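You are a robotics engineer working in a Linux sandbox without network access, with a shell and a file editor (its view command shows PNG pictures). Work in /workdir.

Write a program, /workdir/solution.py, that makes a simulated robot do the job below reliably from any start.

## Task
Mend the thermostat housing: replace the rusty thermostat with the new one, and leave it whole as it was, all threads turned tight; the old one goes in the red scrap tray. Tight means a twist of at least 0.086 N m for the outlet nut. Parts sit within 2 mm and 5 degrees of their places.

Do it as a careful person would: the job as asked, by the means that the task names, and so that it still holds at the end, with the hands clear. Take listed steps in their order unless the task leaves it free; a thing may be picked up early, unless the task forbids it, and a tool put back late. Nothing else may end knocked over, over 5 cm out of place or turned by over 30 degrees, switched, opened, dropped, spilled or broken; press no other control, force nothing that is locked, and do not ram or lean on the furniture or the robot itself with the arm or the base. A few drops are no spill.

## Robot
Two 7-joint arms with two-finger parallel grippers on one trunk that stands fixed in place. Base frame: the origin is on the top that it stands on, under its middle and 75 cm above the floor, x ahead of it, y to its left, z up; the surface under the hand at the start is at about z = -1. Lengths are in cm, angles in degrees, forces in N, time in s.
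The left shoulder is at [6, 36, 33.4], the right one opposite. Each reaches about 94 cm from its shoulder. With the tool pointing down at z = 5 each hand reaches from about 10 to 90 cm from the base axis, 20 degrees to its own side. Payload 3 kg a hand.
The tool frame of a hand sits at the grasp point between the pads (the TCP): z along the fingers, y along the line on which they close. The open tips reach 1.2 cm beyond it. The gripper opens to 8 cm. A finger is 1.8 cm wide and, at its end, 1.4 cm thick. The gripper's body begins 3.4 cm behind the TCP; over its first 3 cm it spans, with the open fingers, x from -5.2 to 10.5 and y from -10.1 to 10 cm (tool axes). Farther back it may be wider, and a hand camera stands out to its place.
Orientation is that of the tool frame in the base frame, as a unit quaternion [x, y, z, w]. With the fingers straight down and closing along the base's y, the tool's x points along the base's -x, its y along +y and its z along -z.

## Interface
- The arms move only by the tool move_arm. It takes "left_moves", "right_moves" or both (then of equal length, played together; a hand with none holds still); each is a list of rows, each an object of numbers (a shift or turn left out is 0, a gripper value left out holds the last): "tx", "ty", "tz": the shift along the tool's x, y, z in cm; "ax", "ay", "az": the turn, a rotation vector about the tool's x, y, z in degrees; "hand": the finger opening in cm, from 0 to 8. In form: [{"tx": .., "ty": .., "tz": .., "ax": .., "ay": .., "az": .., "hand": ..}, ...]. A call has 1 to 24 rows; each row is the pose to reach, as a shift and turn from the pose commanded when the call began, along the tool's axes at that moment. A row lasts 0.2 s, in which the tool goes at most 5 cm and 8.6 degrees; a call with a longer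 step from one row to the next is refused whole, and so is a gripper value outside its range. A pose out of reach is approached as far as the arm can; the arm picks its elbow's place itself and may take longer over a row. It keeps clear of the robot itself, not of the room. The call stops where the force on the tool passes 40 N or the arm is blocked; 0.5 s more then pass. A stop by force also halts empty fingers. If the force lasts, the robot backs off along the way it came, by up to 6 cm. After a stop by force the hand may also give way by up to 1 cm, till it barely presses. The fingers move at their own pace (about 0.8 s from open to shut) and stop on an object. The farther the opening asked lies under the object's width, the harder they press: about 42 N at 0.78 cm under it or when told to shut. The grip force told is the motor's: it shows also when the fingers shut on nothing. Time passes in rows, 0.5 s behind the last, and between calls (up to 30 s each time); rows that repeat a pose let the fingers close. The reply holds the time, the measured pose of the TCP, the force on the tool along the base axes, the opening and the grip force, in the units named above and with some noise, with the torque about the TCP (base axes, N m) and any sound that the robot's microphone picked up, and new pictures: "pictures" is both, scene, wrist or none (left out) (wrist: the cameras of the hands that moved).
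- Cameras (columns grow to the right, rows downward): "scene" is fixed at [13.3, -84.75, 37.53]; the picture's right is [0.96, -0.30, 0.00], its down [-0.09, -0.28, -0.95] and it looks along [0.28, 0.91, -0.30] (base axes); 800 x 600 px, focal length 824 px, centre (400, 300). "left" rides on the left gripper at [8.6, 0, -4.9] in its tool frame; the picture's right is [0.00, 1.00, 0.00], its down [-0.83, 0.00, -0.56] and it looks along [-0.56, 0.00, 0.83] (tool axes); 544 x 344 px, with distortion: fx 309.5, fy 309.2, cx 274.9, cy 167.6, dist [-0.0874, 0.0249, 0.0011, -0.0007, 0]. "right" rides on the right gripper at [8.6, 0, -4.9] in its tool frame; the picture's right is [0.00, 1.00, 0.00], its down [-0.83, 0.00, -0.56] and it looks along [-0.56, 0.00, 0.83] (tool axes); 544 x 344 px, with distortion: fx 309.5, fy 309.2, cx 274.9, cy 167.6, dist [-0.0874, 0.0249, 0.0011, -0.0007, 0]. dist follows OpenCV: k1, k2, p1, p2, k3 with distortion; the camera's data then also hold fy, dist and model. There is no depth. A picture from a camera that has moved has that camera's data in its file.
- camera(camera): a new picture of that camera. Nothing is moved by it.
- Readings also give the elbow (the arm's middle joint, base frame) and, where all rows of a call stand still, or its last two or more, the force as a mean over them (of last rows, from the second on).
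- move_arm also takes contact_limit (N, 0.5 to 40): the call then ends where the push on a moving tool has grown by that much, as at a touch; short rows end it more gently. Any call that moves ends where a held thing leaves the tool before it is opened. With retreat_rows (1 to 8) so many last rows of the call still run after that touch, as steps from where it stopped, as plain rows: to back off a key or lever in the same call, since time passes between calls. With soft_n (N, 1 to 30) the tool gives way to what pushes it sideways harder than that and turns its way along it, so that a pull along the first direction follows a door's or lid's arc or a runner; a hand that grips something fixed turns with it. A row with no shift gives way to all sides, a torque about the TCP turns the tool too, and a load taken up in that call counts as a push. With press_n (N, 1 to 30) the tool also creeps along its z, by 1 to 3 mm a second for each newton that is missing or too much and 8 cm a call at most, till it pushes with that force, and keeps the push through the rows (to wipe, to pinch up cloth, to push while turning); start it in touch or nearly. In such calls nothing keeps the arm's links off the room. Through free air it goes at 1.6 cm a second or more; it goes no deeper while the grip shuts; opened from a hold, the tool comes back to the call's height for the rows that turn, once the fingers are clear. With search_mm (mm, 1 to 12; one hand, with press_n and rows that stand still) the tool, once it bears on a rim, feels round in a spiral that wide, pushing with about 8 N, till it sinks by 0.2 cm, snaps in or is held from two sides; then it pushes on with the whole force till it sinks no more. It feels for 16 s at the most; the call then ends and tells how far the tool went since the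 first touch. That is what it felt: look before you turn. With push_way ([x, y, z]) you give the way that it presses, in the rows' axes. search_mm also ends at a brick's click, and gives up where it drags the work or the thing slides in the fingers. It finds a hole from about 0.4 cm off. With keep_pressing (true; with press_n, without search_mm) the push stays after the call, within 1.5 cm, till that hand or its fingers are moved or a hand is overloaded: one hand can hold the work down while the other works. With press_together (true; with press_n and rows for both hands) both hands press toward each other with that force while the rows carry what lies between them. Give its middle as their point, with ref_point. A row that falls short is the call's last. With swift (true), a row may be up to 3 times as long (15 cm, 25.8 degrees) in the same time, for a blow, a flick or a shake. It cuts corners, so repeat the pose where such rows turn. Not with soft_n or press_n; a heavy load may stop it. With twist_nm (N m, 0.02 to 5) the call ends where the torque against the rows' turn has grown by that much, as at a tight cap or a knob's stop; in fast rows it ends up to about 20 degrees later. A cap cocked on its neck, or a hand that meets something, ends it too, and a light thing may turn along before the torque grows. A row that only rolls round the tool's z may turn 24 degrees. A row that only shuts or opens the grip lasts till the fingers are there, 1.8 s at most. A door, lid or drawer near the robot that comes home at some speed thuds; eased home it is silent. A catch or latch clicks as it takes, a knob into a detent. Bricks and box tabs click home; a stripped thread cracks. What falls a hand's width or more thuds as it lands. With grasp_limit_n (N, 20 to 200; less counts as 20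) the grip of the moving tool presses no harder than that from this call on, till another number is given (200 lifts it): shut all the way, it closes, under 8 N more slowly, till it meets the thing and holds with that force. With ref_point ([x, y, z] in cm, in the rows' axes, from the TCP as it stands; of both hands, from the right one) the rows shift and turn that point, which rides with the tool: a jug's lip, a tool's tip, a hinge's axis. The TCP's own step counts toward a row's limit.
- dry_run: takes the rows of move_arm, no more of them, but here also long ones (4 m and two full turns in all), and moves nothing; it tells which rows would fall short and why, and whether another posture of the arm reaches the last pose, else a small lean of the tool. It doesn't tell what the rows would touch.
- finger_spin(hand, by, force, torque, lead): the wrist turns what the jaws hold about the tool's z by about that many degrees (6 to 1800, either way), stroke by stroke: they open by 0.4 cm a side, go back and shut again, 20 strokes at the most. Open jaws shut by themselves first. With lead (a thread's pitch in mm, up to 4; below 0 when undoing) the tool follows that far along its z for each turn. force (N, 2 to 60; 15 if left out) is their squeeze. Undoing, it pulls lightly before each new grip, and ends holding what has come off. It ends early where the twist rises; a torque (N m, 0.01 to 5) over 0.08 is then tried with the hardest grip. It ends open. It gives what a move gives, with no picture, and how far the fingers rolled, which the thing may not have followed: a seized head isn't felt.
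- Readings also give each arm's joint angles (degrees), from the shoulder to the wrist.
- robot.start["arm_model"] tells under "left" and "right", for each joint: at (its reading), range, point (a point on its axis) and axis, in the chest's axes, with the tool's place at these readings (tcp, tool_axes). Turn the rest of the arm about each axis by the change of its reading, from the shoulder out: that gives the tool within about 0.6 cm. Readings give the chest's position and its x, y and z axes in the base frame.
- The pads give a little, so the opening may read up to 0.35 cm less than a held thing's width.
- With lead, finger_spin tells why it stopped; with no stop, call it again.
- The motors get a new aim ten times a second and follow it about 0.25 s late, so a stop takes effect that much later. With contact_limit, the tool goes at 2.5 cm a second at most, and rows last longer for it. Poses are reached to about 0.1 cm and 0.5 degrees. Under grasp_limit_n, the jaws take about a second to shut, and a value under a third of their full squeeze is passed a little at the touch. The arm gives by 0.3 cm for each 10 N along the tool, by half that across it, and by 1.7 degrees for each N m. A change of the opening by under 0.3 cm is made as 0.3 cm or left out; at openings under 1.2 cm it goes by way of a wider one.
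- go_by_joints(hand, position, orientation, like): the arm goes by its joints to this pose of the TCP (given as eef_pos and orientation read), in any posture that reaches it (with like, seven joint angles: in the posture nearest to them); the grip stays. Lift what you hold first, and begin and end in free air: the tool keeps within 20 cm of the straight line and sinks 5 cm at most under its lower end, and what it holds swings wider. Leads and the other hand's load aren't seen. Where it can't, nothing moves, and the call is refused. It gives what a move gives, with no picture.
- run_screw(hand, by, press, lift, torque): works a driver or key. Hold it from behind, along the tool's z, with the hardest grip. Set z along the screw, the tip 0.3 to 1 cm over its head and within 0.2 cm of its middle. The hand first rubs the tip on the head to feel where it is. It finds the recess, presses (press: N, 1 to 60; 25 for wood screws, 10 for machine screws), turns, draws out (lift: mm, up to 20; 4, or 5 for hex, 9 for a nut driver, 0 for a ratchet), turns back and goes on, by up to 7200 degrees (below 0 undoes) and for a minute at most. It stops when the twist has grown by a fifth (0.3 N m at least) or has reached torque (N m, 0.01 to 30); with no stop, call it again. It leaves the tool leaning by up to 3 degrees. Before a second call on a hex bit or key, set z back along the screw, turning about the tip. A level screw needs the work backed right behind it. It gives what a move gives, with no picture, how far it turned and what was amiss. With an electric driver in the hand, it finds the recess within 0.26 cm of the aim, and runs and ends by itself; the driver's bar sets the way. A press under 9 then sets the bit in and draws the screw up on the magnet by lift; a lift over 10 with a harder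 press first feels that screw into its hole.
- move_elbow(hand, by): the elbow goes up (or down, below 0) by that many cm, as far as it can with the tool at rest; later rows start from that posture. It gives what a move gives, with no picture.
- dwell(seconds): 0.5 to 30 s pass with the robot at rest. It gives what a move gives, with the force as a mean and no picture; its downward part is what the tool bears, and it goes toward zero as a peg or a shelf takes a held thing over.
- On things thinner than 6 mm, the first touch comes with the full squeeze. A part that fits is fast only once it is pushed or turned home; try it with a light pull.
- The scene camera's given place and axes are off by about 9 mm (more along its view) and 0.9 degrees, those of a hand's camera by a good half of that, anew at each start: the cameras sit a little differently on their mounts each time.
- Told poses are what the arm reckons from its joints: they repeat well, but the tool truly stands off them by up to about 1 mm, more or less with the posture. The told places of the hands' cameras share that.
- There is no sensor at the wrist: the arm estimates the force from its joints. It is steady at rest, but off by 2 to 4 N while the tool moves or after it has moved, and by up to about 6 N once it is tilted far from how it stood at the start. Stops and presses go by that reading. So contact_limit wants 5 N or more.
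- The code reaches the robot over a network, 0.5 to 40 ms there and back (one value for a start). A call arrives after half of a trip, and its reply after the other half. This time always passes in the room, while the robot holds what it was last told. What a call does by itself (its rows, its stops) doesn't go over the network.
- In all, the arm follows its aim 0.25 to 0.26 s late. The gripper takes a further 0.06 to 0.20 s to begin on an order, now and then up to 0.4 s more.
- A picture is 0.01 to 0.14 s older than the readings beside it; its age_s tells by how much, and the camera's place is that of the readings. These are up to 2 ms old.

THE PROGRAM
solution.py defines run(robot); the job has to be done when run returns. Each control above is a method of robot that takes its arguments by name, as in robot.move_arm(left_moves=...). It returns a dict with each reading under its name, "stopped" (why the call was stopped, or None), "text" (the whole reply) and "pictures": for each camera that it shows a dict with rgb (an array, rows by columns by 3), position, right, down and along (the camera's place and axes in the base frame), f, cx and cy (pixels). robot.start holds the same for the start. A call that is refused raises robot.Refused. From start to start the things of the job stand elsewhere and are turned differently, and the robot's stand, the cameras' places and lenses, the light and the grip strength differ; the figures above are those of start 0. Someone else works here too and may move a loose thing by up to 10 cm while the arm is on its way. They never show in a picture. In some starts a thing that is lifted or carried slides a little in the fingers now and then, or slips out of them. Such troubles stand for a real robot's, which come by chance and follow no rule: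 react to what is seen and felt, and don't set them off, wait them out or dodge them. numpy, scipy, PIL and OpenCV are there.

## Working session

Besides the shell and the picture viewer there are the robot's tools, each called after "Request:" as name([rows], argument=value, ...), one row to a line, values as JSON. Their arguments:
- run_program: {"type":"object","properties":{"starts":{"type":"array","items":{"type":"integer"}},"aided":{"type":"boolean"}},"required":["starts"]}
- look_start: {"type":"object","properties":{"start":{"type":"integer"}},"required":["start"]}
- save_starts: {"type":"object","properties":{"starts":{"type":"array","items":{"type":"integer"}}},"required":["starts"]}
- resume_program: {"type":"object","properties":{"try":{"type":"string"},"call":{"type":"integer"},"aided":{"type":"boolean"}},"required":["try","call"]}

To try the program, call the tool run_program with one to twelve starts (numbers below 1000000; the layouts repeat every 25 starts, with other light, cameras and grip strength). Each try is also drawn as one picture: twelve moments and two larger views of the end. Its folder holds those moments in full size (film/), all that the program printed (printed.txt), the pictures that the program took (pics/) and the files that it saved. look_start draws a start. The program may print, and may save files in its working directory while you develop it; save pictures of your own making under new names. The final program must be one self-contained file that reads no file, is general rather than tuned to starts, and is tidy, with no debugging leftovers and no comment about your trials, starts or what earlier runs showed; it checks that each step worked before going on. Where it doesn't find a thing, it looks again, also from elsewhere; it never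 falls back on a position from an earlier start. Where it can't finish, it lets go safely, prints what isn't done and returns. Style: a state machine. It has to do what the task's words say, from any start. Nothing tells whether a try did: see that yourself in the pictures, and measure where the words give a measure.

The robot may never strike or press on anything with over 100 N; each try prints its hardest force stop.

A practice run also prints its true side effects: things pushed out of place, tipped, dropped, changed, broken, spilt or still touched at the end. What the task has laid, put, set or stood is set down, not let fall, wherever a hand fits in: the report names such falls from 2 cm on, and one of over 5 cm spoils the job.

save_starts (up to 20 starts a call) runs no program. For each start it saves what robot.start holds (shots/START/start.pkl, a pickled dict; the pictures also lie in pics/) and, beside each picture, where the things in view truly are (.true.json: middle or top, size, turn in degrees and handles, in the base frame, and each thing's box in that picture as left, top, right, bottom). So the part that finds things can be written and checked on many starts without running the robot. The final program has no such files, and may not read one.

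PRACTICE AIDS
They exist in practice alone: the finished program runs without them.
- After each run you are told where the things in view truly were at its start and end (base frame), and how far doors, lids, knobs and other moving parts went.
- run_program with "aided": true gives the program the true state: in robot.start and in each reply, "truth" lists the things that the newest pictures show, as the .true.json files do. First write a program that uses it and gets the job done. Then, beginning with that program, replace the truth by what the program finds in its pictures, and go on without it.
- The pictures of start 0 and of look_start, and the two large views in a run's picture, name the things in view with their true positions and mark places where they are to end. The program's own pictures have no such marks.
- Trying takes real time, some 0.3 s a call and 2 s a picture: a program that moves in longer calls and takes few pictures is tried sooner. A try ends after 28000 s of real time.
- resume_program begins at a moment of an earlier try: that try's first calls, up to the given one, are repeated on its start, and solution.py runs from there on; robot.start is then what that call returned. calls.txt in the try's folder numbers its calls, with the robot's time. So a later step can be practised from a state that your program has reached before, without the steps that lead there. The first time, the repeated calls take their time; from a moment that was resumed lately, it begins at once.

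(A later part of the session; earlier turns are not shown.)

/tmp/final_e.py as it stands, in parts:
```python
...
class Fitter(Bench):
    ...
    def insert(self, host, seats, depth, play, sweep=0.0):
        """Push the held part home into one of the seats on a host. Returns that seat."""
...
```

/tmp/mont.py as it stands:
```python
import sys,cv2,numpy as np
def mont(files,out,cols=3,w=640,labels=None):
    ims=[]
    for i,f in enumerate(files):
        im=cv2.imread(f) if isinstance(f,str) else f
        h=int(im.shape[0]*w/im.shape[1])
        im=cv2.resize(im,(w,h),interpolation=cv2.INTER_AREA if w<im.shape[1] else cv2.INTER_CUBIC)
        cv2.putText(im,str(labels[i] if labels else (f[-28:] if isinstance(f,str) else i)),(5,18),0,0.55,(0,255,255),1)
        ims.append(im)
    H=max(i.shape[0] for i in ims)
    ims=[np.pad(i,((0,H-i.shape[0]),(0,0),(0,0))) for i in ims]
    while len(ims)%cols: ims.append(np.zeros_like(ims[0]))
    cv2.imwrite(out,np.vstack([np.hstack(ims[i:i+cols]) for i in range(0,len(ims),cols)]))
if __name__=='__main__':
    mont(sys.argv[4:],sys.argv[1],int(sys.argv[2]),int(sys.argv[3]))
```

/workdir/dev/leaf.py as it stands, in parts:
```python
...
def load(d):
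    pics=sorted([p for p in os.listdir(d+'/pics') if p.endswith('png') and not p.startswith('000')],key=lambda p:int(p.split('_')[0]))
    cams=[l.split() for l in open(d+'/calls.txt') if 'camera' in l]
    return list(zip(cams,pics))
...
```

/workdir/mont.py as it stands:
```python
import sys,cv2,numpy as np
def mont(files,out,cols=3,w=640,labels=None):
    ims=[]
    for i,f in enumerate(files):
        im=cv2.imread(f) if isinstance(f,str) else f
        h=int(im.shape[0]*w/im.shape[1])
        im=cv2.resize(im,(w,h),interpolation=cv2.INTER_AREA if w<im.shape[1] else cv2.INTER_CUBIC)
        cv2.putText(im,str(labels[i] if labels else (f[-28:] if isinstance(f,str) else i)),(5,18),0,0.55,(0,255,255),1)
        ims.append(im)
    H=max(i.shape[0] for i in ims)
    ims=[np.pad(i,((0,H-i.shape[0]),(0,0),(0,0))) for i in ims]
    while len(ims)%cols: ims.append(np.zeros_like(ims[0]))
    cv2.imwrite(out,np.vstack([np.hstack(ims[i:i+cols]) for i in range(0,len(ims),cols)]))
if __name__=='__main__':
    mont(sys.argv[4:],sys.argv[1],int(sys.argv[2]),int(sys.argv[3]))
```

Request:
run_program(starts=[7011,7018,7020,7017,7023,7000,7005,7006,7008,7010,7015,7022])

```text
start 7011: the program ran to its end; ended at 1477 s after 959 calls; force stops 0; side effects: none; picture: runs/075_start7011/film.png
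truly, at the start (base frame, cm): thermostat housing middle [22.2, -18.7, 3.5], turned -42.0 degrees; new thermostat middle [7.0, -11.3, 1.4], turned -28.0 degrees; water outlet middle [23.1, -17.0, 7.6], turned -42.0 degrees; outlet nut middle [25.6, -14.2, 7.1], turned -42.0 degrees; outlet nut middle [17.4, -16.9, 7.1], turned -42.0 degrees; outlet nut middle [23.9, -22.7, 7.1], turned -42.0 degrees; scrap top [21.3, 19.6, -0.2], turned -93.0 degrees; leaflet middle [45.1, -4.1, 12.6], turned -90.0 degrees
truly, at the end (base frame, cm): thermostat housing middle [22.2, -18.6, 3.5], turned -42.0 degrees; water outlet middle [23.2, -16.9, 7.6], turned -41.0 degrees; outlet nut middle [25.6, -14.1, 7.1], turned 17.0 degrees; outlet nut middle [17.4, -16.8, 7.1], turned -133.0 degrees; outlet nut middle [23.9, -22.6, 7.1], turned 76.0 degrees; rusty thermostat middle [21.6, 17.6, 1.8], turned -104.0 degrees; scrap top [21.3, 19.6, -0.2], turned -93.0 degrees; leaflet middle [45.1, -4.1, 12.6], turned -90.0 degrees; red scrap tray middle [21.3, 19.6, 0.9], turned -93.0 degrees
Done. Twists of the nuts: 0.19 N m, 0.23 N m, 0.12 N m

start 7018: the program ran to its end; ended at 2608 s after 1379 calls; force stops 0; side effects: none; picture: runs/075_start7018/film.png
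truly, at the start (base frame, cm): thermostat housing middle [10.1, -17.2, 4.0], turned -101.0 degrees; new thermostat middle [20.4, 6.1, 1.9], turned -129.0 degrees; water outlet middle [12.0, -17.1, 8.0], turned -101.0 degrees; outlet nut middle [15.7, -17.8, 7.5], turned -101.0 degrees; outlet nut middle [9.1, -12.2, 7.5], turned -101.0 degrees; outlet nut middle [7.5, -20.7, 7.5], turned -101.0 degrees; rusty thermostat middle [10.8, -16.9, 4.1], turned -101.0 degrees; scrap top [13.8, 19.0, 0.2], turned -81.0 degrees; leaflet middle [45.0, 2.6, 13.1], turned -78.0 degrees
truly, at the end (base frame, cm): thermostat housing middle [9.9, -17.2, 4.0], turned -101.0 degrees; new thermostat middle [10.6, -16.9, 4.1], turned -60.0 degrees; water outlet middle [11.9, -17.1, 8.0], turned -102.0 degrees; outlet nut middle [15.5, -17.8, 7.6], turned -164.0 degrees; outlet nut middle [9.0, -12.1, 7.6], turned 180.0 degrees; outlet nut middle [7.3, -20.6, 7.6], turned -14.0 degrees; rusty thermostat middle [14.6, 17.1, 2.3], turned -171.0 degrees; scrap top [13.8, 19.0, 0.2], turned -81.0 degrees; leaflet middle [45.0, 2.6, 13.1], turned -78.0 degrees; red scrap tray middle [13.8, 19.0, 1.3], turned -81.0 degrees
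REMOVE_OUTLET: the left arm stopped: stopped in row 6 (left hand): the held thing left the tool; the commanded pose is now the measured one
RECOVER: the outlet has slipped out of the fingers
FIT_OUTLET: the outlet does not sit right
FIT_NUT: the left arm stopped: stopped in row 9 (left hand): the held thing left the tool; the commanded pose is now the measured one
RECOVER: the nut has slipped out of the fingers
FIT_NUT: the left arm stopped: stopped in row 8 (left hand): the held thing left the tool; the commanded pose is now the measured one
RECOVER: the nut has slipped out of the fingers
FIT_NUT: the left arm stopped: stopped in row 20 (left hand): the held thing left the tool; the commanded pose is now the measured one
RECOVER: the nut has slipped out of the fingers
STAND_UP: no hand gets there
STAND_UP: the nut was put down askew
Done. Twists of the nuts: 0.11 N m, 0.12 N m, 0.18 N m

start 7020: the program ran to its end; ended at 1466 s after 953 calls; force stops 0; side effects: none; picture: runs/075_start7020/film.png
truly, at the start (base frame, cm): thermostat housing middle [20.0, -4.9, 3.3], turned -100.0 degrees; new thermostat middle [21.8, -21.1, 1.2], turned 101.0 degrees; water outlet middle [22.0, -4.8, 7.4], turned -100.0 degrees; outlet nut middle [25.7, -5.5, 6.9], turned -100.0 degrees; outlet nut middle [19.1, 0.1, 6.9], turned -100.0 degrees; outlet nut middle [17.5, -8.4, 6.9], turned -100.0 degrees; scrap top [20.6, 20.0, -0.4], turned -90.0 degrees; leaflet middle [46.0, -7.5, 12.4], turned -86.0 degrees
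truly, at the end (base frame, cm): thermostat housing middle [20.1, -4.8, 3.3], turned -100.0 degrees; water outlet middle [21.9, -4.7, 7.4], turned -101.0 degrees; outlet nut middle [25.7, -5.4, 6.9], turned 17.0 degrees; outlet nut middle [19.1, 0.2, 6.9], turned 16.0 degrees; outlet nut middle [17.5, -8.3, 6.9], turned 16.0 degrees; rusty thermostat middle [21.0, 18.0, 1.6], turned -136.0 degrees; scrap top [20.6, 20.0, -0.4], turned -90.0 degrees; leaflet middle [46.0, -7.5, 12.4], turned -86.0 degrees; red scrap tray middle [20.6, 20.0, 0.7], turned -90.0 degrees
Done. Twists of the nuts: 0.13 N m, 0.13 N m, 0.11 N m

start 7017: the program ran to its end; ended at 1452 s after 915 calls; force stops 0; side effects: none; picture: runs/075_start7017/film.png
truly, at the start (base frame, cm): thermostat housing middle [15.4, 11.0, 3.5], turned -120.0 degrees; new thermostat middle [11.5, -20.8, 1.5], turned -92.0 degrees; water outlet middle [17.2, 10.5, 7.6], turned -120.0 degrees; outlet nut middle [20.5, 8.6, 7.1], turned -120.0 degrees; outlet nut middle [16.1, 16.1, 7.1], turned -120.0 degrees; outlet nut middle [11.8, 8.6, 7.1], turned -120.0 degrees; rusty thermostat middle [16.1, 11.1, 3.7], turned -120.0 degrees; scrap top [25.6, 29.3, -0.2], turned -103.0 degrees; red scrap tray middle [25.6, 29.3, 0.9], turned -103.0 degrees; leaflet middle [44.2, -12.4, 12.6], turned -106.0 degrees
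truly, at the end (base frame, cm): thermostat housing middle [15.3, 11.0, 3.5], turned -120.0 degrees; new thermostat middle [16.1, 11.0, 3.7], turned -161.0 degrees; water outlet middle [17.2, 10.5, 7.6], turned -120.0 degrees; outlet nut middle [20.4, 8.5, 7.1], turned -3.0 degrees; outlet nut middle [16.1, 16.1, 7.1], turned 177.0 degrees; outlet nut middle [11.7, 8.6, 7.1], turned 177.0 degrees; rusty thermostat middle [25.2, 27.3, 1.9], turned 86.0 degrees; scrap top [25.6, 29.3, -0.2], turned -103.0 degrees; leaflet middle [44.2, -12.4, 12.6], turned -106.0 degrees
Done. Twists of the nuts: 0.28 N m, 0.32 N m, 0.22 N m

start 7023: the program ran to its end; ended at 6204 s after 4755 calls; force stops 0; side effects: none; picture: runs/075_start7023/film.png
truly, at the start (base frame, cm): thermostat housing middle [16.5, 10.7, 3.4], turned 119.0 degrees; new thermostat middle [-1.4, 19.8, 1.3], turned 123.0 degrees; water outlet middle [15.1, 9.4, 7.5], turned 119.0 degrees; outlet nut middle [11.8, 7.5, 7.0], turned 119.0 degrees; outlet nut middle [20.4, 7.4, 7.0], turned 119.0 degrees; outlet nut middle [16.2, 15.0, 7.0], turned 119.0 degrees
truly, at the end (base frame, cm): thermostat housing middle [25.6, 15.4, 3.4], turned 96.0 degrees; new thermostat middle [1.0, 23.4, 1.5], turned 147.0 degrees; water outlet middle [20.5, -5.0, 2.3], turned 31.0 degrees; outlet nut middle [31.0, -0.9, -0.2], turned -29.0 degrees; outlet nut middle [26.0, 1.0, -0.2], turned -150.0 degrees; outlet nut middle [30.0, 28.1, -0.2], turned 30.0 degrees; rusty thermostat middle [5.3, -13.5, 1.7], turned 159.0 degrees; cylinder head middle [16.7, 117.3, 6.5], turned 88.0 degrees
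FIT_NEW: the right arm stopped: stopped in row 5 (right hand): the held thing left the tool; the commanded pose is now the measured one
RECOVER: the new thermostat has slipped out of the fingers
SEARCH: the new thermostat is nowhere to be seen
SEARCH: the new thermostat is nowhere to be seen
SEARCH: the new thermostat is nowhere to be seen
SEARCH: the right arm stopped: fell short
SEARCH: the new thermostat is nowhere to be seen
STAND_UP: the right arm stopped: fell short
STAND_UP: the new thermostat does not stay in one place
STAND_UP: the left arm stopped: fell short
STAND_UP: no hand gets there
SEARCH: the new thermostat is nowhere to be seen
SEARCH: the new thermostat is nowhere to be seen
SEARCH: the right arm stopped: fell short
STAND_UP: the right arm stopped: fell short
STAND_UP: no hand gets there
SEARCH: the new thermostat is nowhere to be seen
Not done: seating the new thermostat, refitting the outlet, tightening the nuts, putting the housing back

start 7000: the program ran to its end; ended at 1463 s after 953 calls; force stops 0; side effects: none; picture: runs/075_start7000/film.png
truly, at the start (base frame, cm): thermostat housing middle [20.7, -6.7, 3.3], turned -86.0 degrees; new thermostat middle [22.6, -26.7, 1.2], turned 70.0 degrees; water outlet middle [22.5, -6.2, 7.3], turned -86.0 degrees; outlet nut middle [26.3, -5.9, 6.9], turned -86.0 degrees; outlet nut middle [18.5, -2.1, 6.9], turned -86.0 degrees; outlet nut middle [19.1, -10.7, 6.9], turned -86.0 degrees; leaflet middle [49.9, -9.6, 12.4], turned -67.0 degrees
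truly, at the end (base frame, cm): thermostat housing middle [20.6, -6.7, 3.3], turned -86.0 degrees; water outlet middle [22.5, -6.2, 7.3], turned -85.0 degrees; outlet nut middle [26.2, -5.9, 6.9], turned 32.0 degrees; outlet nut middle [18.5, -2.1, 6.9], turned 151.0 degrees; outlet nut middle [19.1, -10.7, 6.9], turned 150.0 degrees; rusty thermostat middle [17.7, 7.8, 1.6], turned 71.0 degrees; leaflet middle [49.9, -9.6, 12.4], turned -67.0 degrees; red scrap tray middle [17.3, 9.8, 0.6], turned -78.0 degrees
FIT_NEW: the new thermostat does not go into its place
Done. Twists of the nuts: 0.15 N m, 0.16 N m, 0.16 N m

start 7005: the program ran to its end; ended at 1431 s after 896 calls; force stops 0; side effects: none; picture: runs/075_start7005/film.png
truly, at the start (base frame, cm): thermostat housing middle [18.1, 12.6, 3.5], turned -154.0 degrees; new thermostat middle [10.3, -10.1, 1.4], turned -71.0 degrees; water outlet middle [19.3, 11.1, 7.5], turned -154.0 degrees; outlet nut middle [20.9, 7.7, 7.1], turned -154.0 degrees; outlet nut middle [13.8, 12.6, 7.1], turned -154.0 degrees; leaflet middle [44.5, -4.2, 12.6], turned -107.0 degrees; red scrap tray middle [29.1, 39.6, 0.8], turned -105.0 degrees
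truly, at the end (base frame, cm): thermostat housing middle [18.2, 12.5, 3.5], turned -154.0 degrees; new thermostat middle [18.9, 12.1, 3.6], turned -75.0 degrees; water outlet middle [19.5, 11.1, 7.5], turned -154.0 degrees; outlet nut middle [21.1, 7.6, 7.1], turned -36.0 degrees; outlet nut middle [21.7, 16.3, 7.1], turned -37.0 degrees; outlet nut middle [13.9, 12.5, 7.1], turned 84.0 degrees; rusty thermostat middle [28.6, 37.6, 1.8], turned 64.0 degrees; scrap top [29.1, 39.6, -0.3], turned -105.0 degrees; leaflet middle [44.5, -4.2, 12.6], turned -107.0 degrees
Done. Twists of the nuts: 0.18 N m, 0.24 N m, 0.17 N m

start 7006: the program ran to its end; ended at 1508 s after 934 calls; force stops 0; side effects: none; picture: runs/075_start7006/film.png
truly, at the start (base frame, cm): thermostat housing middle [7.6, -14.6, 3.6], turned -22.0 degrees; new thermostat middle [26.5, -10.4, 1.5], turned -109.0 degrees; water outlet middle [7.9, -12.7, 7.6], turned -22.0 degrees; outlet nut middle [2.5, -14.5, 7.2], turned -22.0 degrees; scrap top [11.4, 13.3, -0.2], turned -81.0 degrees; leaflet middle [44.8, -17.0, 12.7], turned -87.0 degrees
truly, at the end (base frame, cm): thermostat housing middle [7.7, -14.7, 3.6], turned -22.0 degrees; water outlet middle [8.0, -12.8, 7.6], turned -22.0 degrees; outlet nut middle [9.4, -9.3, 7.2], turned 95.0 degrees; outlet nut middle [2.6, -14.6, 7.2], turned -85.0 degrees; outlet nut middle [10.6, -17.9, 7.2], turned 96.0 degrees; rusty thermostat middle [11.3, 11.4, 1.9], turned 128.0 degrees; scrap top [11.4, 13.3, -0.2], turned -81.0 degrees; leaflet middle [44.8, -17.0, 12.7], turned -87.0 degrees; red scrap tray middle [11.4, 13.3, 0.9], turned -81.0 degrees
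Done. Twists of the nuts: 0.17 N m, 0.20 N m, 0.26 N m

start 7008: the program ran to its end; ended at 1467 s after 965 calls; force stops 0; side effects: none; picture: runs/075_start7008/film.png
truly, at the start (base frame, cm): thermostat housing middle [20.3, -2.4, 3.5], turned -116.0 degrees; new thermostat middle [11.7, -22.4, 1.4], turned 146.0 degrees; water outlet middle [22.2, -2.8, 7.5], turned -116.0 degrees; outlet nut middle [25.6, -4.5, 7.0], turned -116.0 degrees; outlet nut middle [20.8, 2.7, 7.0], turned -116.0 degrees; outlet nut middle [17.0, -5.1, 7.0], turned -116.0 degrees; rusty thermostat middle [21.1, -2.3, 3.6], turned -116.0 degrees; scrap top [19.6, 18.7, -0.3], turned -88.0 degrees; leaflet middle [44.7, 0.1, 12.6], turned -85.0 degrees
truly, at the end (base frame, cm): thermostat housing middle [20.3, -2.3, 3.5], turned -116.0 degrees; new thermostat middle [21.1, -2.2, 3.6], turned -156.0 degrees; water outlet middle [22.2, -2.7, 7.5], turned -116.0 degrees; outlet nut middle [25.6, -4.3, 7.1], turned 1.0 degrees; outlet nut middle [20.7, 2.8, 7.1], turned -179.0 degrees; outlet nut middle [16.9, -5.0, 7.1], turned 1.0 degrees; rusty thermostat middle [19.5, 18.3, 1.8], turned 122.0 degrees; scrap top [19.6, 18.7, -0.3], turned -88.0 degrees; leaflet middle [44.7, 0.1, 12.6], turned -85.0 degrees; red scrap tray middle [19.6, 18.7, 0.8], turned -88.0 degrees
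Done. Twists of the nuts: 0.20 N m, 0.20 N m, 0.22 N m

start 7010: the program ran to its end; ended at 1412 s after 893 calls; force stops 0; side effects: none; picture: runs/075_start7010/film.png
truly, at the start (base frame, cm): thermostat housing middle [10.4, 17.0, 3.3], turned -31.0 degrees; new thermostat middle [15.1, -2.2, 1.2], turned -39.0 degrees; water outlet middle [10.9, 18.8, 7.3], turned -31.0 degrees; outlet nut middle [12.9, 22.1, 6.9], turned -31.0 degrees; outlet nut middle [5.3, 17.8, 6.9], turned -31.0 degrees; outlet nut middle [12.8, 13.4, 6.9], turned -31.0 degrees; rusty thermostat middle [10.3, 17.8, 3.4], turned -31.0 degrees; leaflet middle [49.5, 12.5, 12.4], turned -83.0 degrees; red scrap tray middle [22.1, 38.9, 0.6], turned -92.0 degrees
truly, at the end (base frame, cm): thermostat housing middle [10.3, 16.9, 3.3], turned -31.0 degrees; new thermostat middle [10.2, 17.8, 3.4], turned -19.0 degrees; water outlet middle [10.9, 18.8, 7.3], turned -31.0 degrees; outlet nut middle [12.8, 22.0, 6.9], turned -96.0 degrees; outlet nut middle [5.2, 17.8, 6.9], turned 23.0 degrees; outlet nut middle [12.7, 13.4, 6.9], turned -34.0 degrees; rusty thermostat middle [22.0, 38.8, 1.6], turned 91.0 degrees; scrap top [22.1, 38.9, -0.5], turned -92.0 degrees; leaflet middle [49.5, 12.5, 12.4], turned -83.0 degrees
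Done. Twists of the nuts: 0.23 N m, 0.24 N m, 0.29 N m

start 7015: the program ran to its end; ended at 1041 s after 801 calls; force stops 0; side effects: none; picture: runs/075_start7015/film.png
truly, at the start (base frame, cm): thermostat housing middle [9.4, -20.1, 3.3], turned -67.0 degrees; new thermostat middle [24.4, -46.2, 1.2], turned -147.0 degrees; water outlet middle [11.0, -18.9, 7.3], turned -67.0 degrees; outlet nut middle [14.4, -17.5, 6.9], turned -67.0 degrees; outlet nut middle [5.8, -16.4, 6.9], turned -67.0 degrees; outlet nut middle [9.2, -24.4, 6.9], turned -67.0 degrees; rusty thermostat middle [9.8, -19.4, 3.4], turned -67.0 degrees; scrap top [21.1, 7.2, -0.5], turned -102.0 degrees; leaflet middle [44.1, -22.3, 12.4], turned -95.0 degrees
truly, at the end (base frame, cm): thermostat housing middle [45.5, 18.3, 3.3], turned -73.0 degrees; water outlet middle [47.2, 19.2, 7.3], turned -73.0 degrees; outlet nut middle [39.7, 19.3, -0.3], turned -145.0 degrees; outlet nut middle [42.3, 22.3, 6.9], turned -73.0 degrees; outlet nut middle [44.9, 14.0, 6.9], turned -73.0 degrees; rusty thermostat middle [46.0, 18.8, 3.4], turned -73.0 degrees; scrap top [21.1, 7.2, -0.5], turned -102.0 degrees; red scrap tray middle [21.1, 7.2, 0.6], turned -102.0 degrees; leaflet middle [46.4, -20.0, 12.4], turned -92.0 degrees
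UNDO_NUT: the left arm stopped: stopped in row 11 (left hand): the held thing left the tool; the commanded pose is now the measured one
RECOVER: the nut has slipped out of the fingers
STAND_UP: the nut was put down askew
STAND_UP: no hand gets there
MAKE_WAY: the housing does not come down
STAND_UP: the nut is not to be seen
STAND_UP: no hand gets there
STAND_UP: the nut is not to be seen
STAND_UP: the nut is not to be seen
STAND_UP: the nut is not to be seen
STAND_UP: no hand gets there
STAND_UP: the nut is not to be seen
Not done: scrapping the rusty thermostat, seating the new thermostat, refitting the outlet, tightening the nuts, putting the housing back

start 7022: the program ran to its end; ended at 1408 s after 893 calls; force stops 0; side effects: none; picture: runs/075_start7022/film.png
truly, at the start (base frame, cm): thermostat housing middle [19.7, -18.5, 3.9], turned -153.0 degrees; new thermostat middle [22.0, -38.8, 1.9], turned -160.0 degrees; water outlet middle [20.9, -20.0, 8.0], turned -153.0 degrees; outlet nut middle [23.1, -14.7, 7.5], turned -153.0 degrees; outlet nut middle [15.4, -18.6, 7.5], turned -153.0 degrees; scrap top [15.1, 9.8, 0.2], turned -78.0 degrees; leaflet middle [42.9, -1.2, 13.1], turned -81.0 degrees
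truly, at the end (base frame, cm): thermostat housing middle [19.7, -18.5, 3.9], turned -153.0 degrees; water outlet middle [20.9, -19.9, 8.0], turned -153.0 degrees; outlet nut middle [22.7, -23.3, 7.5], turned -39.0 degrees; outlet nut middle [23.1, -14.6, 7.5], turned -36.0 degrees; outlet nut middle [15.4, -18.6, 7.5], turned -156.0 degrees; rusty thermostat middle [15.4, 7.8, 2.3], turned -108.0 degrees; scrap top [15.1, 9.8, 0.2], turned -78.0 degrees; leaflet middle [42.9, -1.2, 13.1], turned -81.0 degrees; red scrap tray middle [15.1, 9.8, 1.3], turned -78.0 degrees
Done. Twists of the nuts: 0.24 N m, 0.16 N m, 0.21 N m
```

```bash
cd /workdir && export OMP_NUM_THREADS=1 OPENBLAS_NUM_THREADS=1 && rm -rf /tmp/src_e && cp -r src /tmp/src_e && cat > dev/strip.py <<'E'
import sys,json,numpy as np
sys.path.insert(0,'/workdir/dev');sys.path.insert(0,'/workdir')
from leaf import load
from mont import mont
d,lo,hi,every,out='runs/'+sys.argv[1],int(sys.argv[2]),int(sys.argv[3]),int(sys.argv[4]),sys.argv[5]
sel=[(c,p) for c,p in load(d) if lo<=int(c[0])<=hi][::every][:56];lab=[]
for c,p in sel:
    j=json.load(open(d+'/pics/'+p[:-3]+'json')); a,dn=np.array(j['along']),np.array(j['down'])
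    x=-.56*a-.83*dn; z=.83*a-.56*dn
    lab.append(f"{c[0]}{p.split('_')[1][0]} "+' '.join(str(int(v)) for v in (np.array(j['position'])-8.6*x+4.9*z).round()))
mont([d+'/pics/'+p for c,p in sel],out,7,272,lab)
E
python dev/strip.py 075_start7015 100 480 2 view/m.png; python dev/strip.py 075_start7023 330 640 1 view/seat.png
```

```text
(no output)
```

View /workdir/view/m.png

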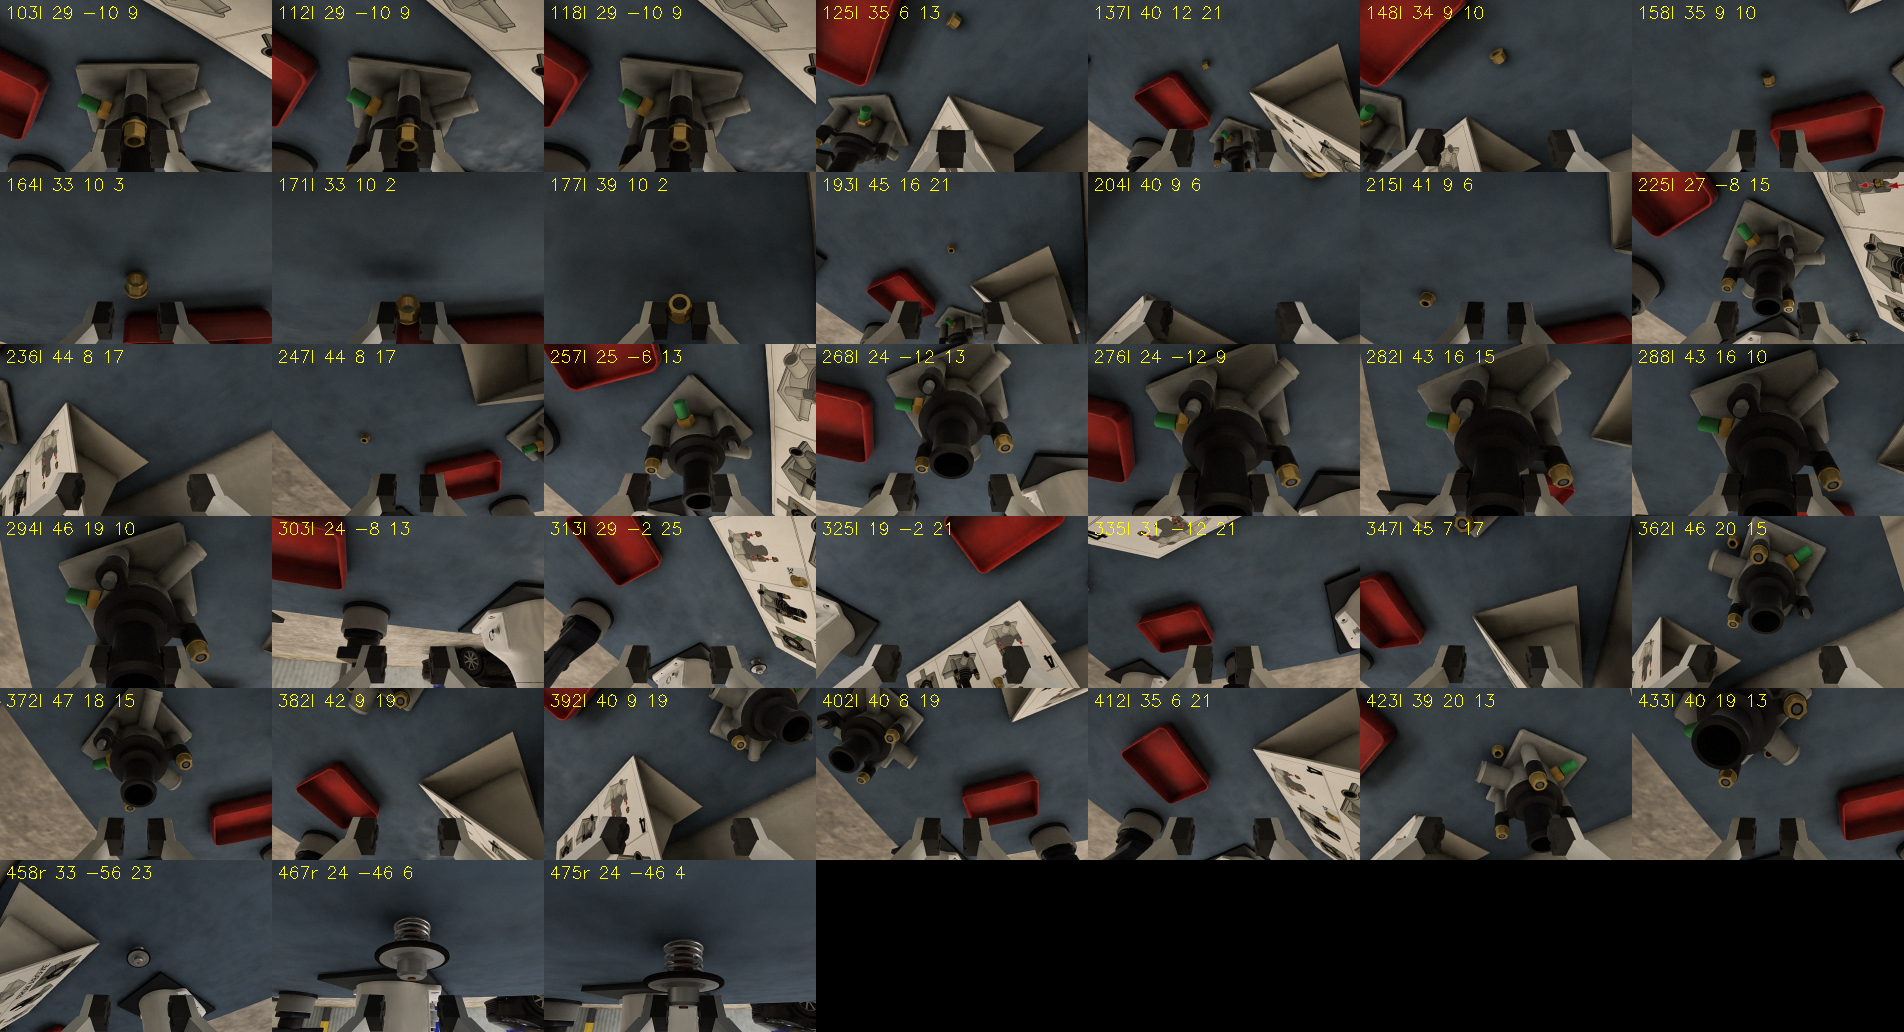

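View /workdir/view/seat.png

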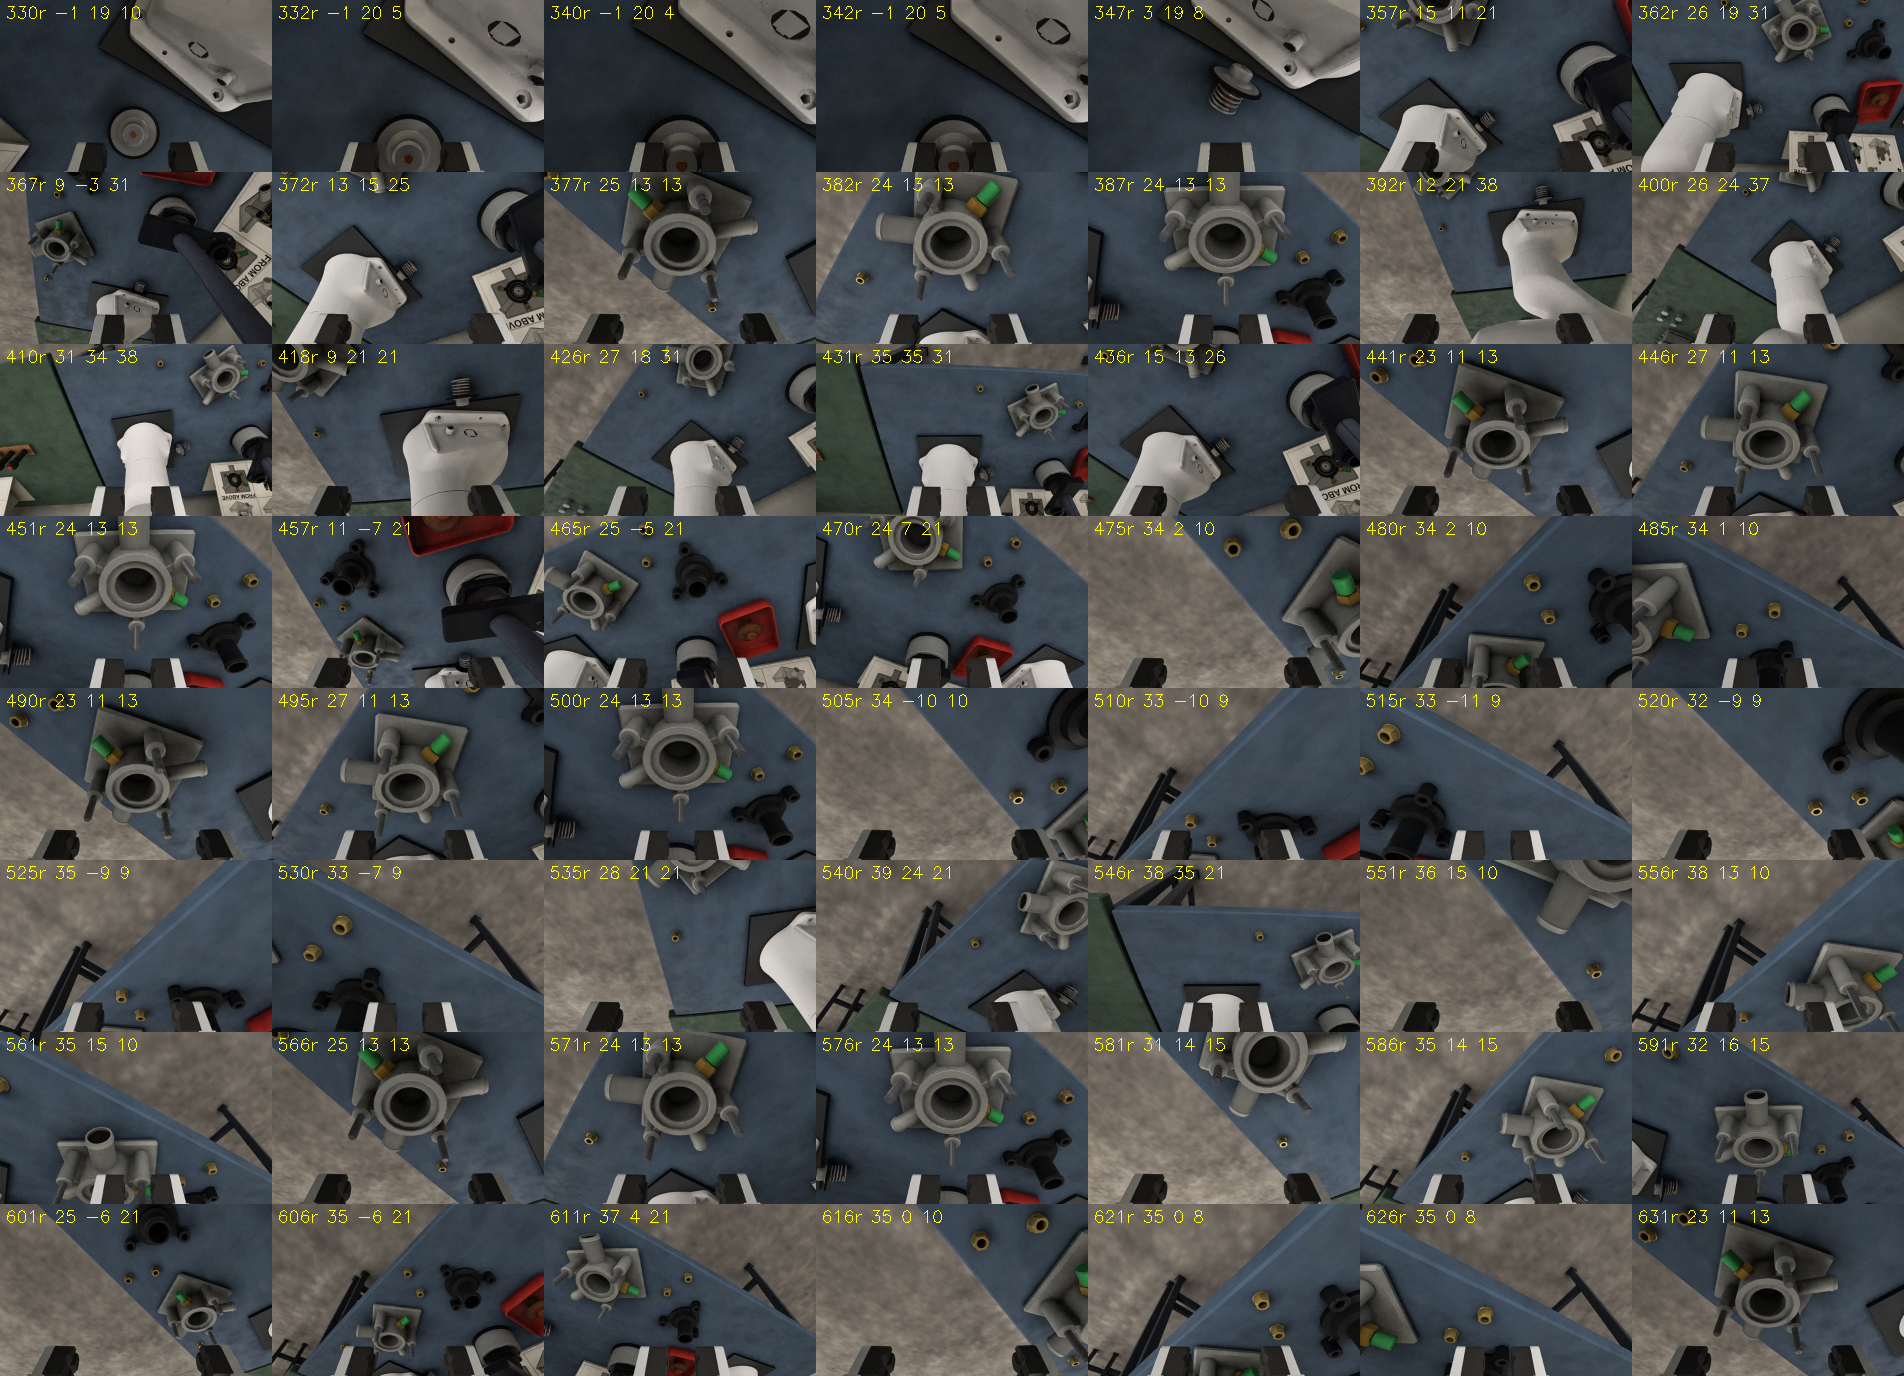

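```bash
cd /workdir && sed -n '/^class Picture/,/^def plan_view/p' src/f_see.py | head -90; sed -n '/^def likely_places/,$p' src/f_see.py; grep camera runs/075_start7015/calls.txt | awk '$1>180 {printf "%s ", $1}'
```

```text
class Picture:
    """A hand camera's picture, with the odds of each paint at each pixel."""

    def __init__(self, shot, arm, body):
        self.arm = arm
        self.told = frame_at(shot['position'])
        self.told[:3, :3] = np.column_stack([shot['right'], shot['down'], shot['along']])
        self.focus, self.centre = np.array([shot['f'], shot['fy']]), np.array([shot['cx'], shot['cy']])
        self.distortion = shot['dist']
        self.fingers = Thing('fingers', finger_solids(arm.gap), arm.frame)
        self.rgb = cv2.GaussianBlur(np.float32(shot['rgb']), (0, 0), 0.7)
        red, green, blue = np.moveaxis(np.log(self.rgb + 4), 2, 0)
        colour = np.stack([red - green, blue - green, (red + green + blue) / 3], -1)
        known = arm.table_colour
        blueness = np.percentile((blue - red)[green > 3.5], 88) if known is None else known[1] - known[0]
        bluish = (blue - red > blueness - 0.15) & (green > 3.5)
        if known is None or bluish.mean() > 0.03:
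            arm.table_colour = np.median(colour[bluish], 0)
        colour -= arm.table_colour
        odds = [(1 + (((colour - np.float32(mean)) / np.float32(spread)) ** 2).sum(2) / 8) ** -5.5 / np.prod(spread)
                for mean, spread in PAINTS.values()]
        self.odds = dict(zip(PAINTS, np.float32(odds / (sum(odds) + 1e-3))))
        for mix, shares in MIXES.items():
            self.odds[mix] = sum(share * self.odds[paint] for paint, share in shares.items())
        detail = abs(green - cv2.blur(green, (9, 9))) * cv2.erode(self.odds['print'], np.ones((9, 9)))
        self.odds['print'] *= np.clip(cv2.blur(detail, (61, 61)) / PRINT_DETAIL, 0, 1) ** 2
        self.clear = np.ones(self.rgb.shape[:2], np.float32)
        ball = rings([(0.5, -1), (1.1, -0.4), (1.1, 0.4), (0.5, 1)], 8)
        for a, b, radius in body:
            self.hide(np.vstack([a + radius * ball, b + radius * ball]))
        self.beside_robot = self.clear > 0
        for solid in self.fingers.solids:
            self.hide(carried(arm.frame, solid.corners * (1, 1, 1.3)))

    def hide(self, corners):
        corners = corners[within(self.frame, corners)[:, 2] > 1]
        if len(corners):
            cv2.fillConvexPoly(self.clear, cv2.convexHull(np.int32(self.pixels(corners))), 0)

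    def hide_thing(self, thing, paints=None):
        for solid in thing.solids:
            if paints is None or solid.paint in paints:
                self.hide(carried(thing.frame, solid.corners))

    @property
    def frame(self):
        return self.told @ nudge(self.arm.mount)

    def pixels(self, points):
        local = within(self.frame, points)
        x, y = np.moveaxis(local[..., :2] / np.maximum(local[..., 2:], 0.1), -1, 0)
        k1, k2, p1, p2, _ = self.distortion
        r2 = np.minimum(x * x + y * y, 2)
        scale = 1 + k1 * r2 + k2 * r2 * r2 + 2 * (p1 * np.clip(y, -2, 2) + p2 * np.clip(x, -2, 2))
        return np.stack([x * scale + p2 * r2, y * scale + p1 * r2], -1) * self.focus + self.centre

    def shows(self, points, margin=4):
        pixels = self.pixels(points)
        inside = np.clip(pixels, margin, np.subtract(self.rgb.shape[1::-1], 1 + margin))
        beside_robot = self.beside_robot[np.int32(inside[..., 1]), np.int32(inside[..., 0])]
        at_hand = np.linalg.norm(points - self.fingers.place, axis=-1) < 5
        return (pixels == inside).all(-1) & (beside_robot | at_hand)

    def outline(self, thing, others, spacing):
        """Points on a thing's visible outline, the step of one pixel outward at each, and the paint inside."""
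        camera = self.frame
        points, steps, owners = [np.zeros((0, 3))], [np.zeros((0, 3))], []
        for index, solid in enumerate(thing.solids):
            corners = carried(thing.frame, solid.corners)
            local = within(camera, corners)
            if not solid.crisp or local[:, 2].min() < 0.5:
                continue
            flat = local[:, :2] / local[:, 2:] * self.focus
            hull = cv2.convexHull(np.float32(flat), returnPoints=False)[:, 0]
            after = np.roll(hull, -1)
            lengths = np.minimum(np.linalg.norm(flat[after] - flat[hull], axis=1), 600)
            along = np.interp(np.arange(0.5, lengths.sum(), spacing), np.r_[0, lengths.cumsum()], range(len(hull) + 1))
            edge = along.astype(int)
            tangents = corners[after[edge]] - corners[hull[edge]]
            found = corners[hull[edge]] + (along - edge)[:, None] * tangents
            outward = np.cross(tangents, found - camera[:3, 3])
            size = within(camera, found)[:, 2:] / self.focus[0]
            points.append(found)
            steps.append(size * outward / np.linalg.norm(outward, axis=1, keepdims=True))
            owners += [index] * len(found)
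        points, steps, owners = np.concatenate(points), np.concatenate(steps), np.array(owners, int)
        seen = self.shows(points)
        points, steps, owners = points[seen], steps[seen], owners[seen]
        targets = np.concatenate([points + offset * steps for offset in (-0.5, 0.5, 2.5)])
        solids, met, _ = first_hits([thing, *others], camera[:3, 3], targets)
def likely_places(pictures, part, others, low, high):
    """The places in a box where the pictures show most of a part's paint that is not another thing's."""
    paint = part.solids[0].paint
    for picture, thing in product(pictures, others):
        picture.hide_thing(thing, ('print', *LOOKALIKES[paint]))
    cell = 0.3 * part.radius ** 0.5
    grid = np.stack(np.meshgrid(*(np.arange(*ends, cell) for ends in zip(low, high)), indexing='ij'), -1)
    votes = np.prod([0.2 + plan_view([picture], grid.reshape(len(grid), -1, 3), [paint])[0] for picture in pictures], 0)
    votes = ndimage.gaussian_filter(votes.reshape(grid.shape[:3]), 0.4 * part.radius / cell, mode='constant')
    peaks = votes == ndimage.maximum_filter(votes, 5)
    return grid[peaks][np.argsort(-votes[peaks])[:30]]


def tumble(pictures, part, others, place, table):
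    """Turn a part about a place into the way that it lies in the pictures. Returns how well it matches them."""
    place = (*place[:2], max(place[2], table + 0.4 * part.radius))
    leans, sway = (range(0, 181, 30), 20) if part.wide or place[2] > table + 1.5 else (NUT_RESTS, 2)

    def match(reaches, lax=1.0):
        share = align(pictures, part, others, (1, 1, 1, sway, sway, 20), reaches=reaches, lax=lax)
        return share * (carried(part.frame, part.corners)[:, 2].min() > table - 0.5)

    rough, fine = [], []
    for lean, roll in product(leans, range(0, part.period, 30)):
        for way in np.linspace(0, 360, max(1, round(12 * heading(lean)[1])), endpoint=False):
            turn = frame_at(place, way) @ nudge([0, 0, 0, 0, np.radians(lean), 0]) @ frame_at(0, roll)
            part.frame = turn @ frame_at(-part.corners.mean(0))
            rough.append((match((16, 10, 6, 4)), part.frame))
    for _, part.frame in sorted(rough, key=lambda result: -result[0])[:10]:
        fine.append((match((6, 4, 3, 2, 2), lax=0.35), part.frame))
    _, part.frame = max(fine, key=lambda result: result[0])
    return match([2])


def seat_camera(pictures):
    """Find roughly how the camera sits on its mount, from the fingers that it shows."""
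    arm, fingers = pictures[0].arm, pictures[0].fingers
    shifts = np.mgrid[-1.4:1.5:0.1, -1.4:1.5:0.1, -2.4:2.5:0.15].reshape(3, -1).T
    points, steps, paints = pictures[0].outline(fingers, [], 12)
    scores = np.zeros(len(shifts))
    for point, step, paint in zip(points, steps, paints):
        moved = point - shifts @ pictures[0].frame[:3, :3].T
        where = np.float32(pictures[0].pixels(np.stack([moved - 3 * step, moved + 3 * step])))
        for picture in pictures:
            inside, outside = cv2.remap(picture.odds[paint], where, None, cv2.INTER_LINEAR, None, cv2.BORDER_REPLICATE)
            scores += inside * (1.2 - outside)
    arm.mount = np.r_[arm.mount[:3] + shifts[scores.argmax()], np.zeros(3)]
188 193 198 204 209 215 220 225 230 236 241 247 252 257 262 268 270 276 278 282 284 288 292 294 299 303 308 313 318 325 330 335 341 347 353 362 367 372 377 382 387 392 397 402 407 412 417 423 428 433 453 458 463 467 469 475 477 481 483 488 497 502 507 512 517 522 526 531 536 541 548 553 558 563 568 573 577 585 590 595 602 607 612 617 622 627 631 636 641 646 653 658 663 668 673 678 683 691 696 702 707 712 719 721 727 729 733 735 740 746 751 756 762 768 773 777 786 791 796 
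```

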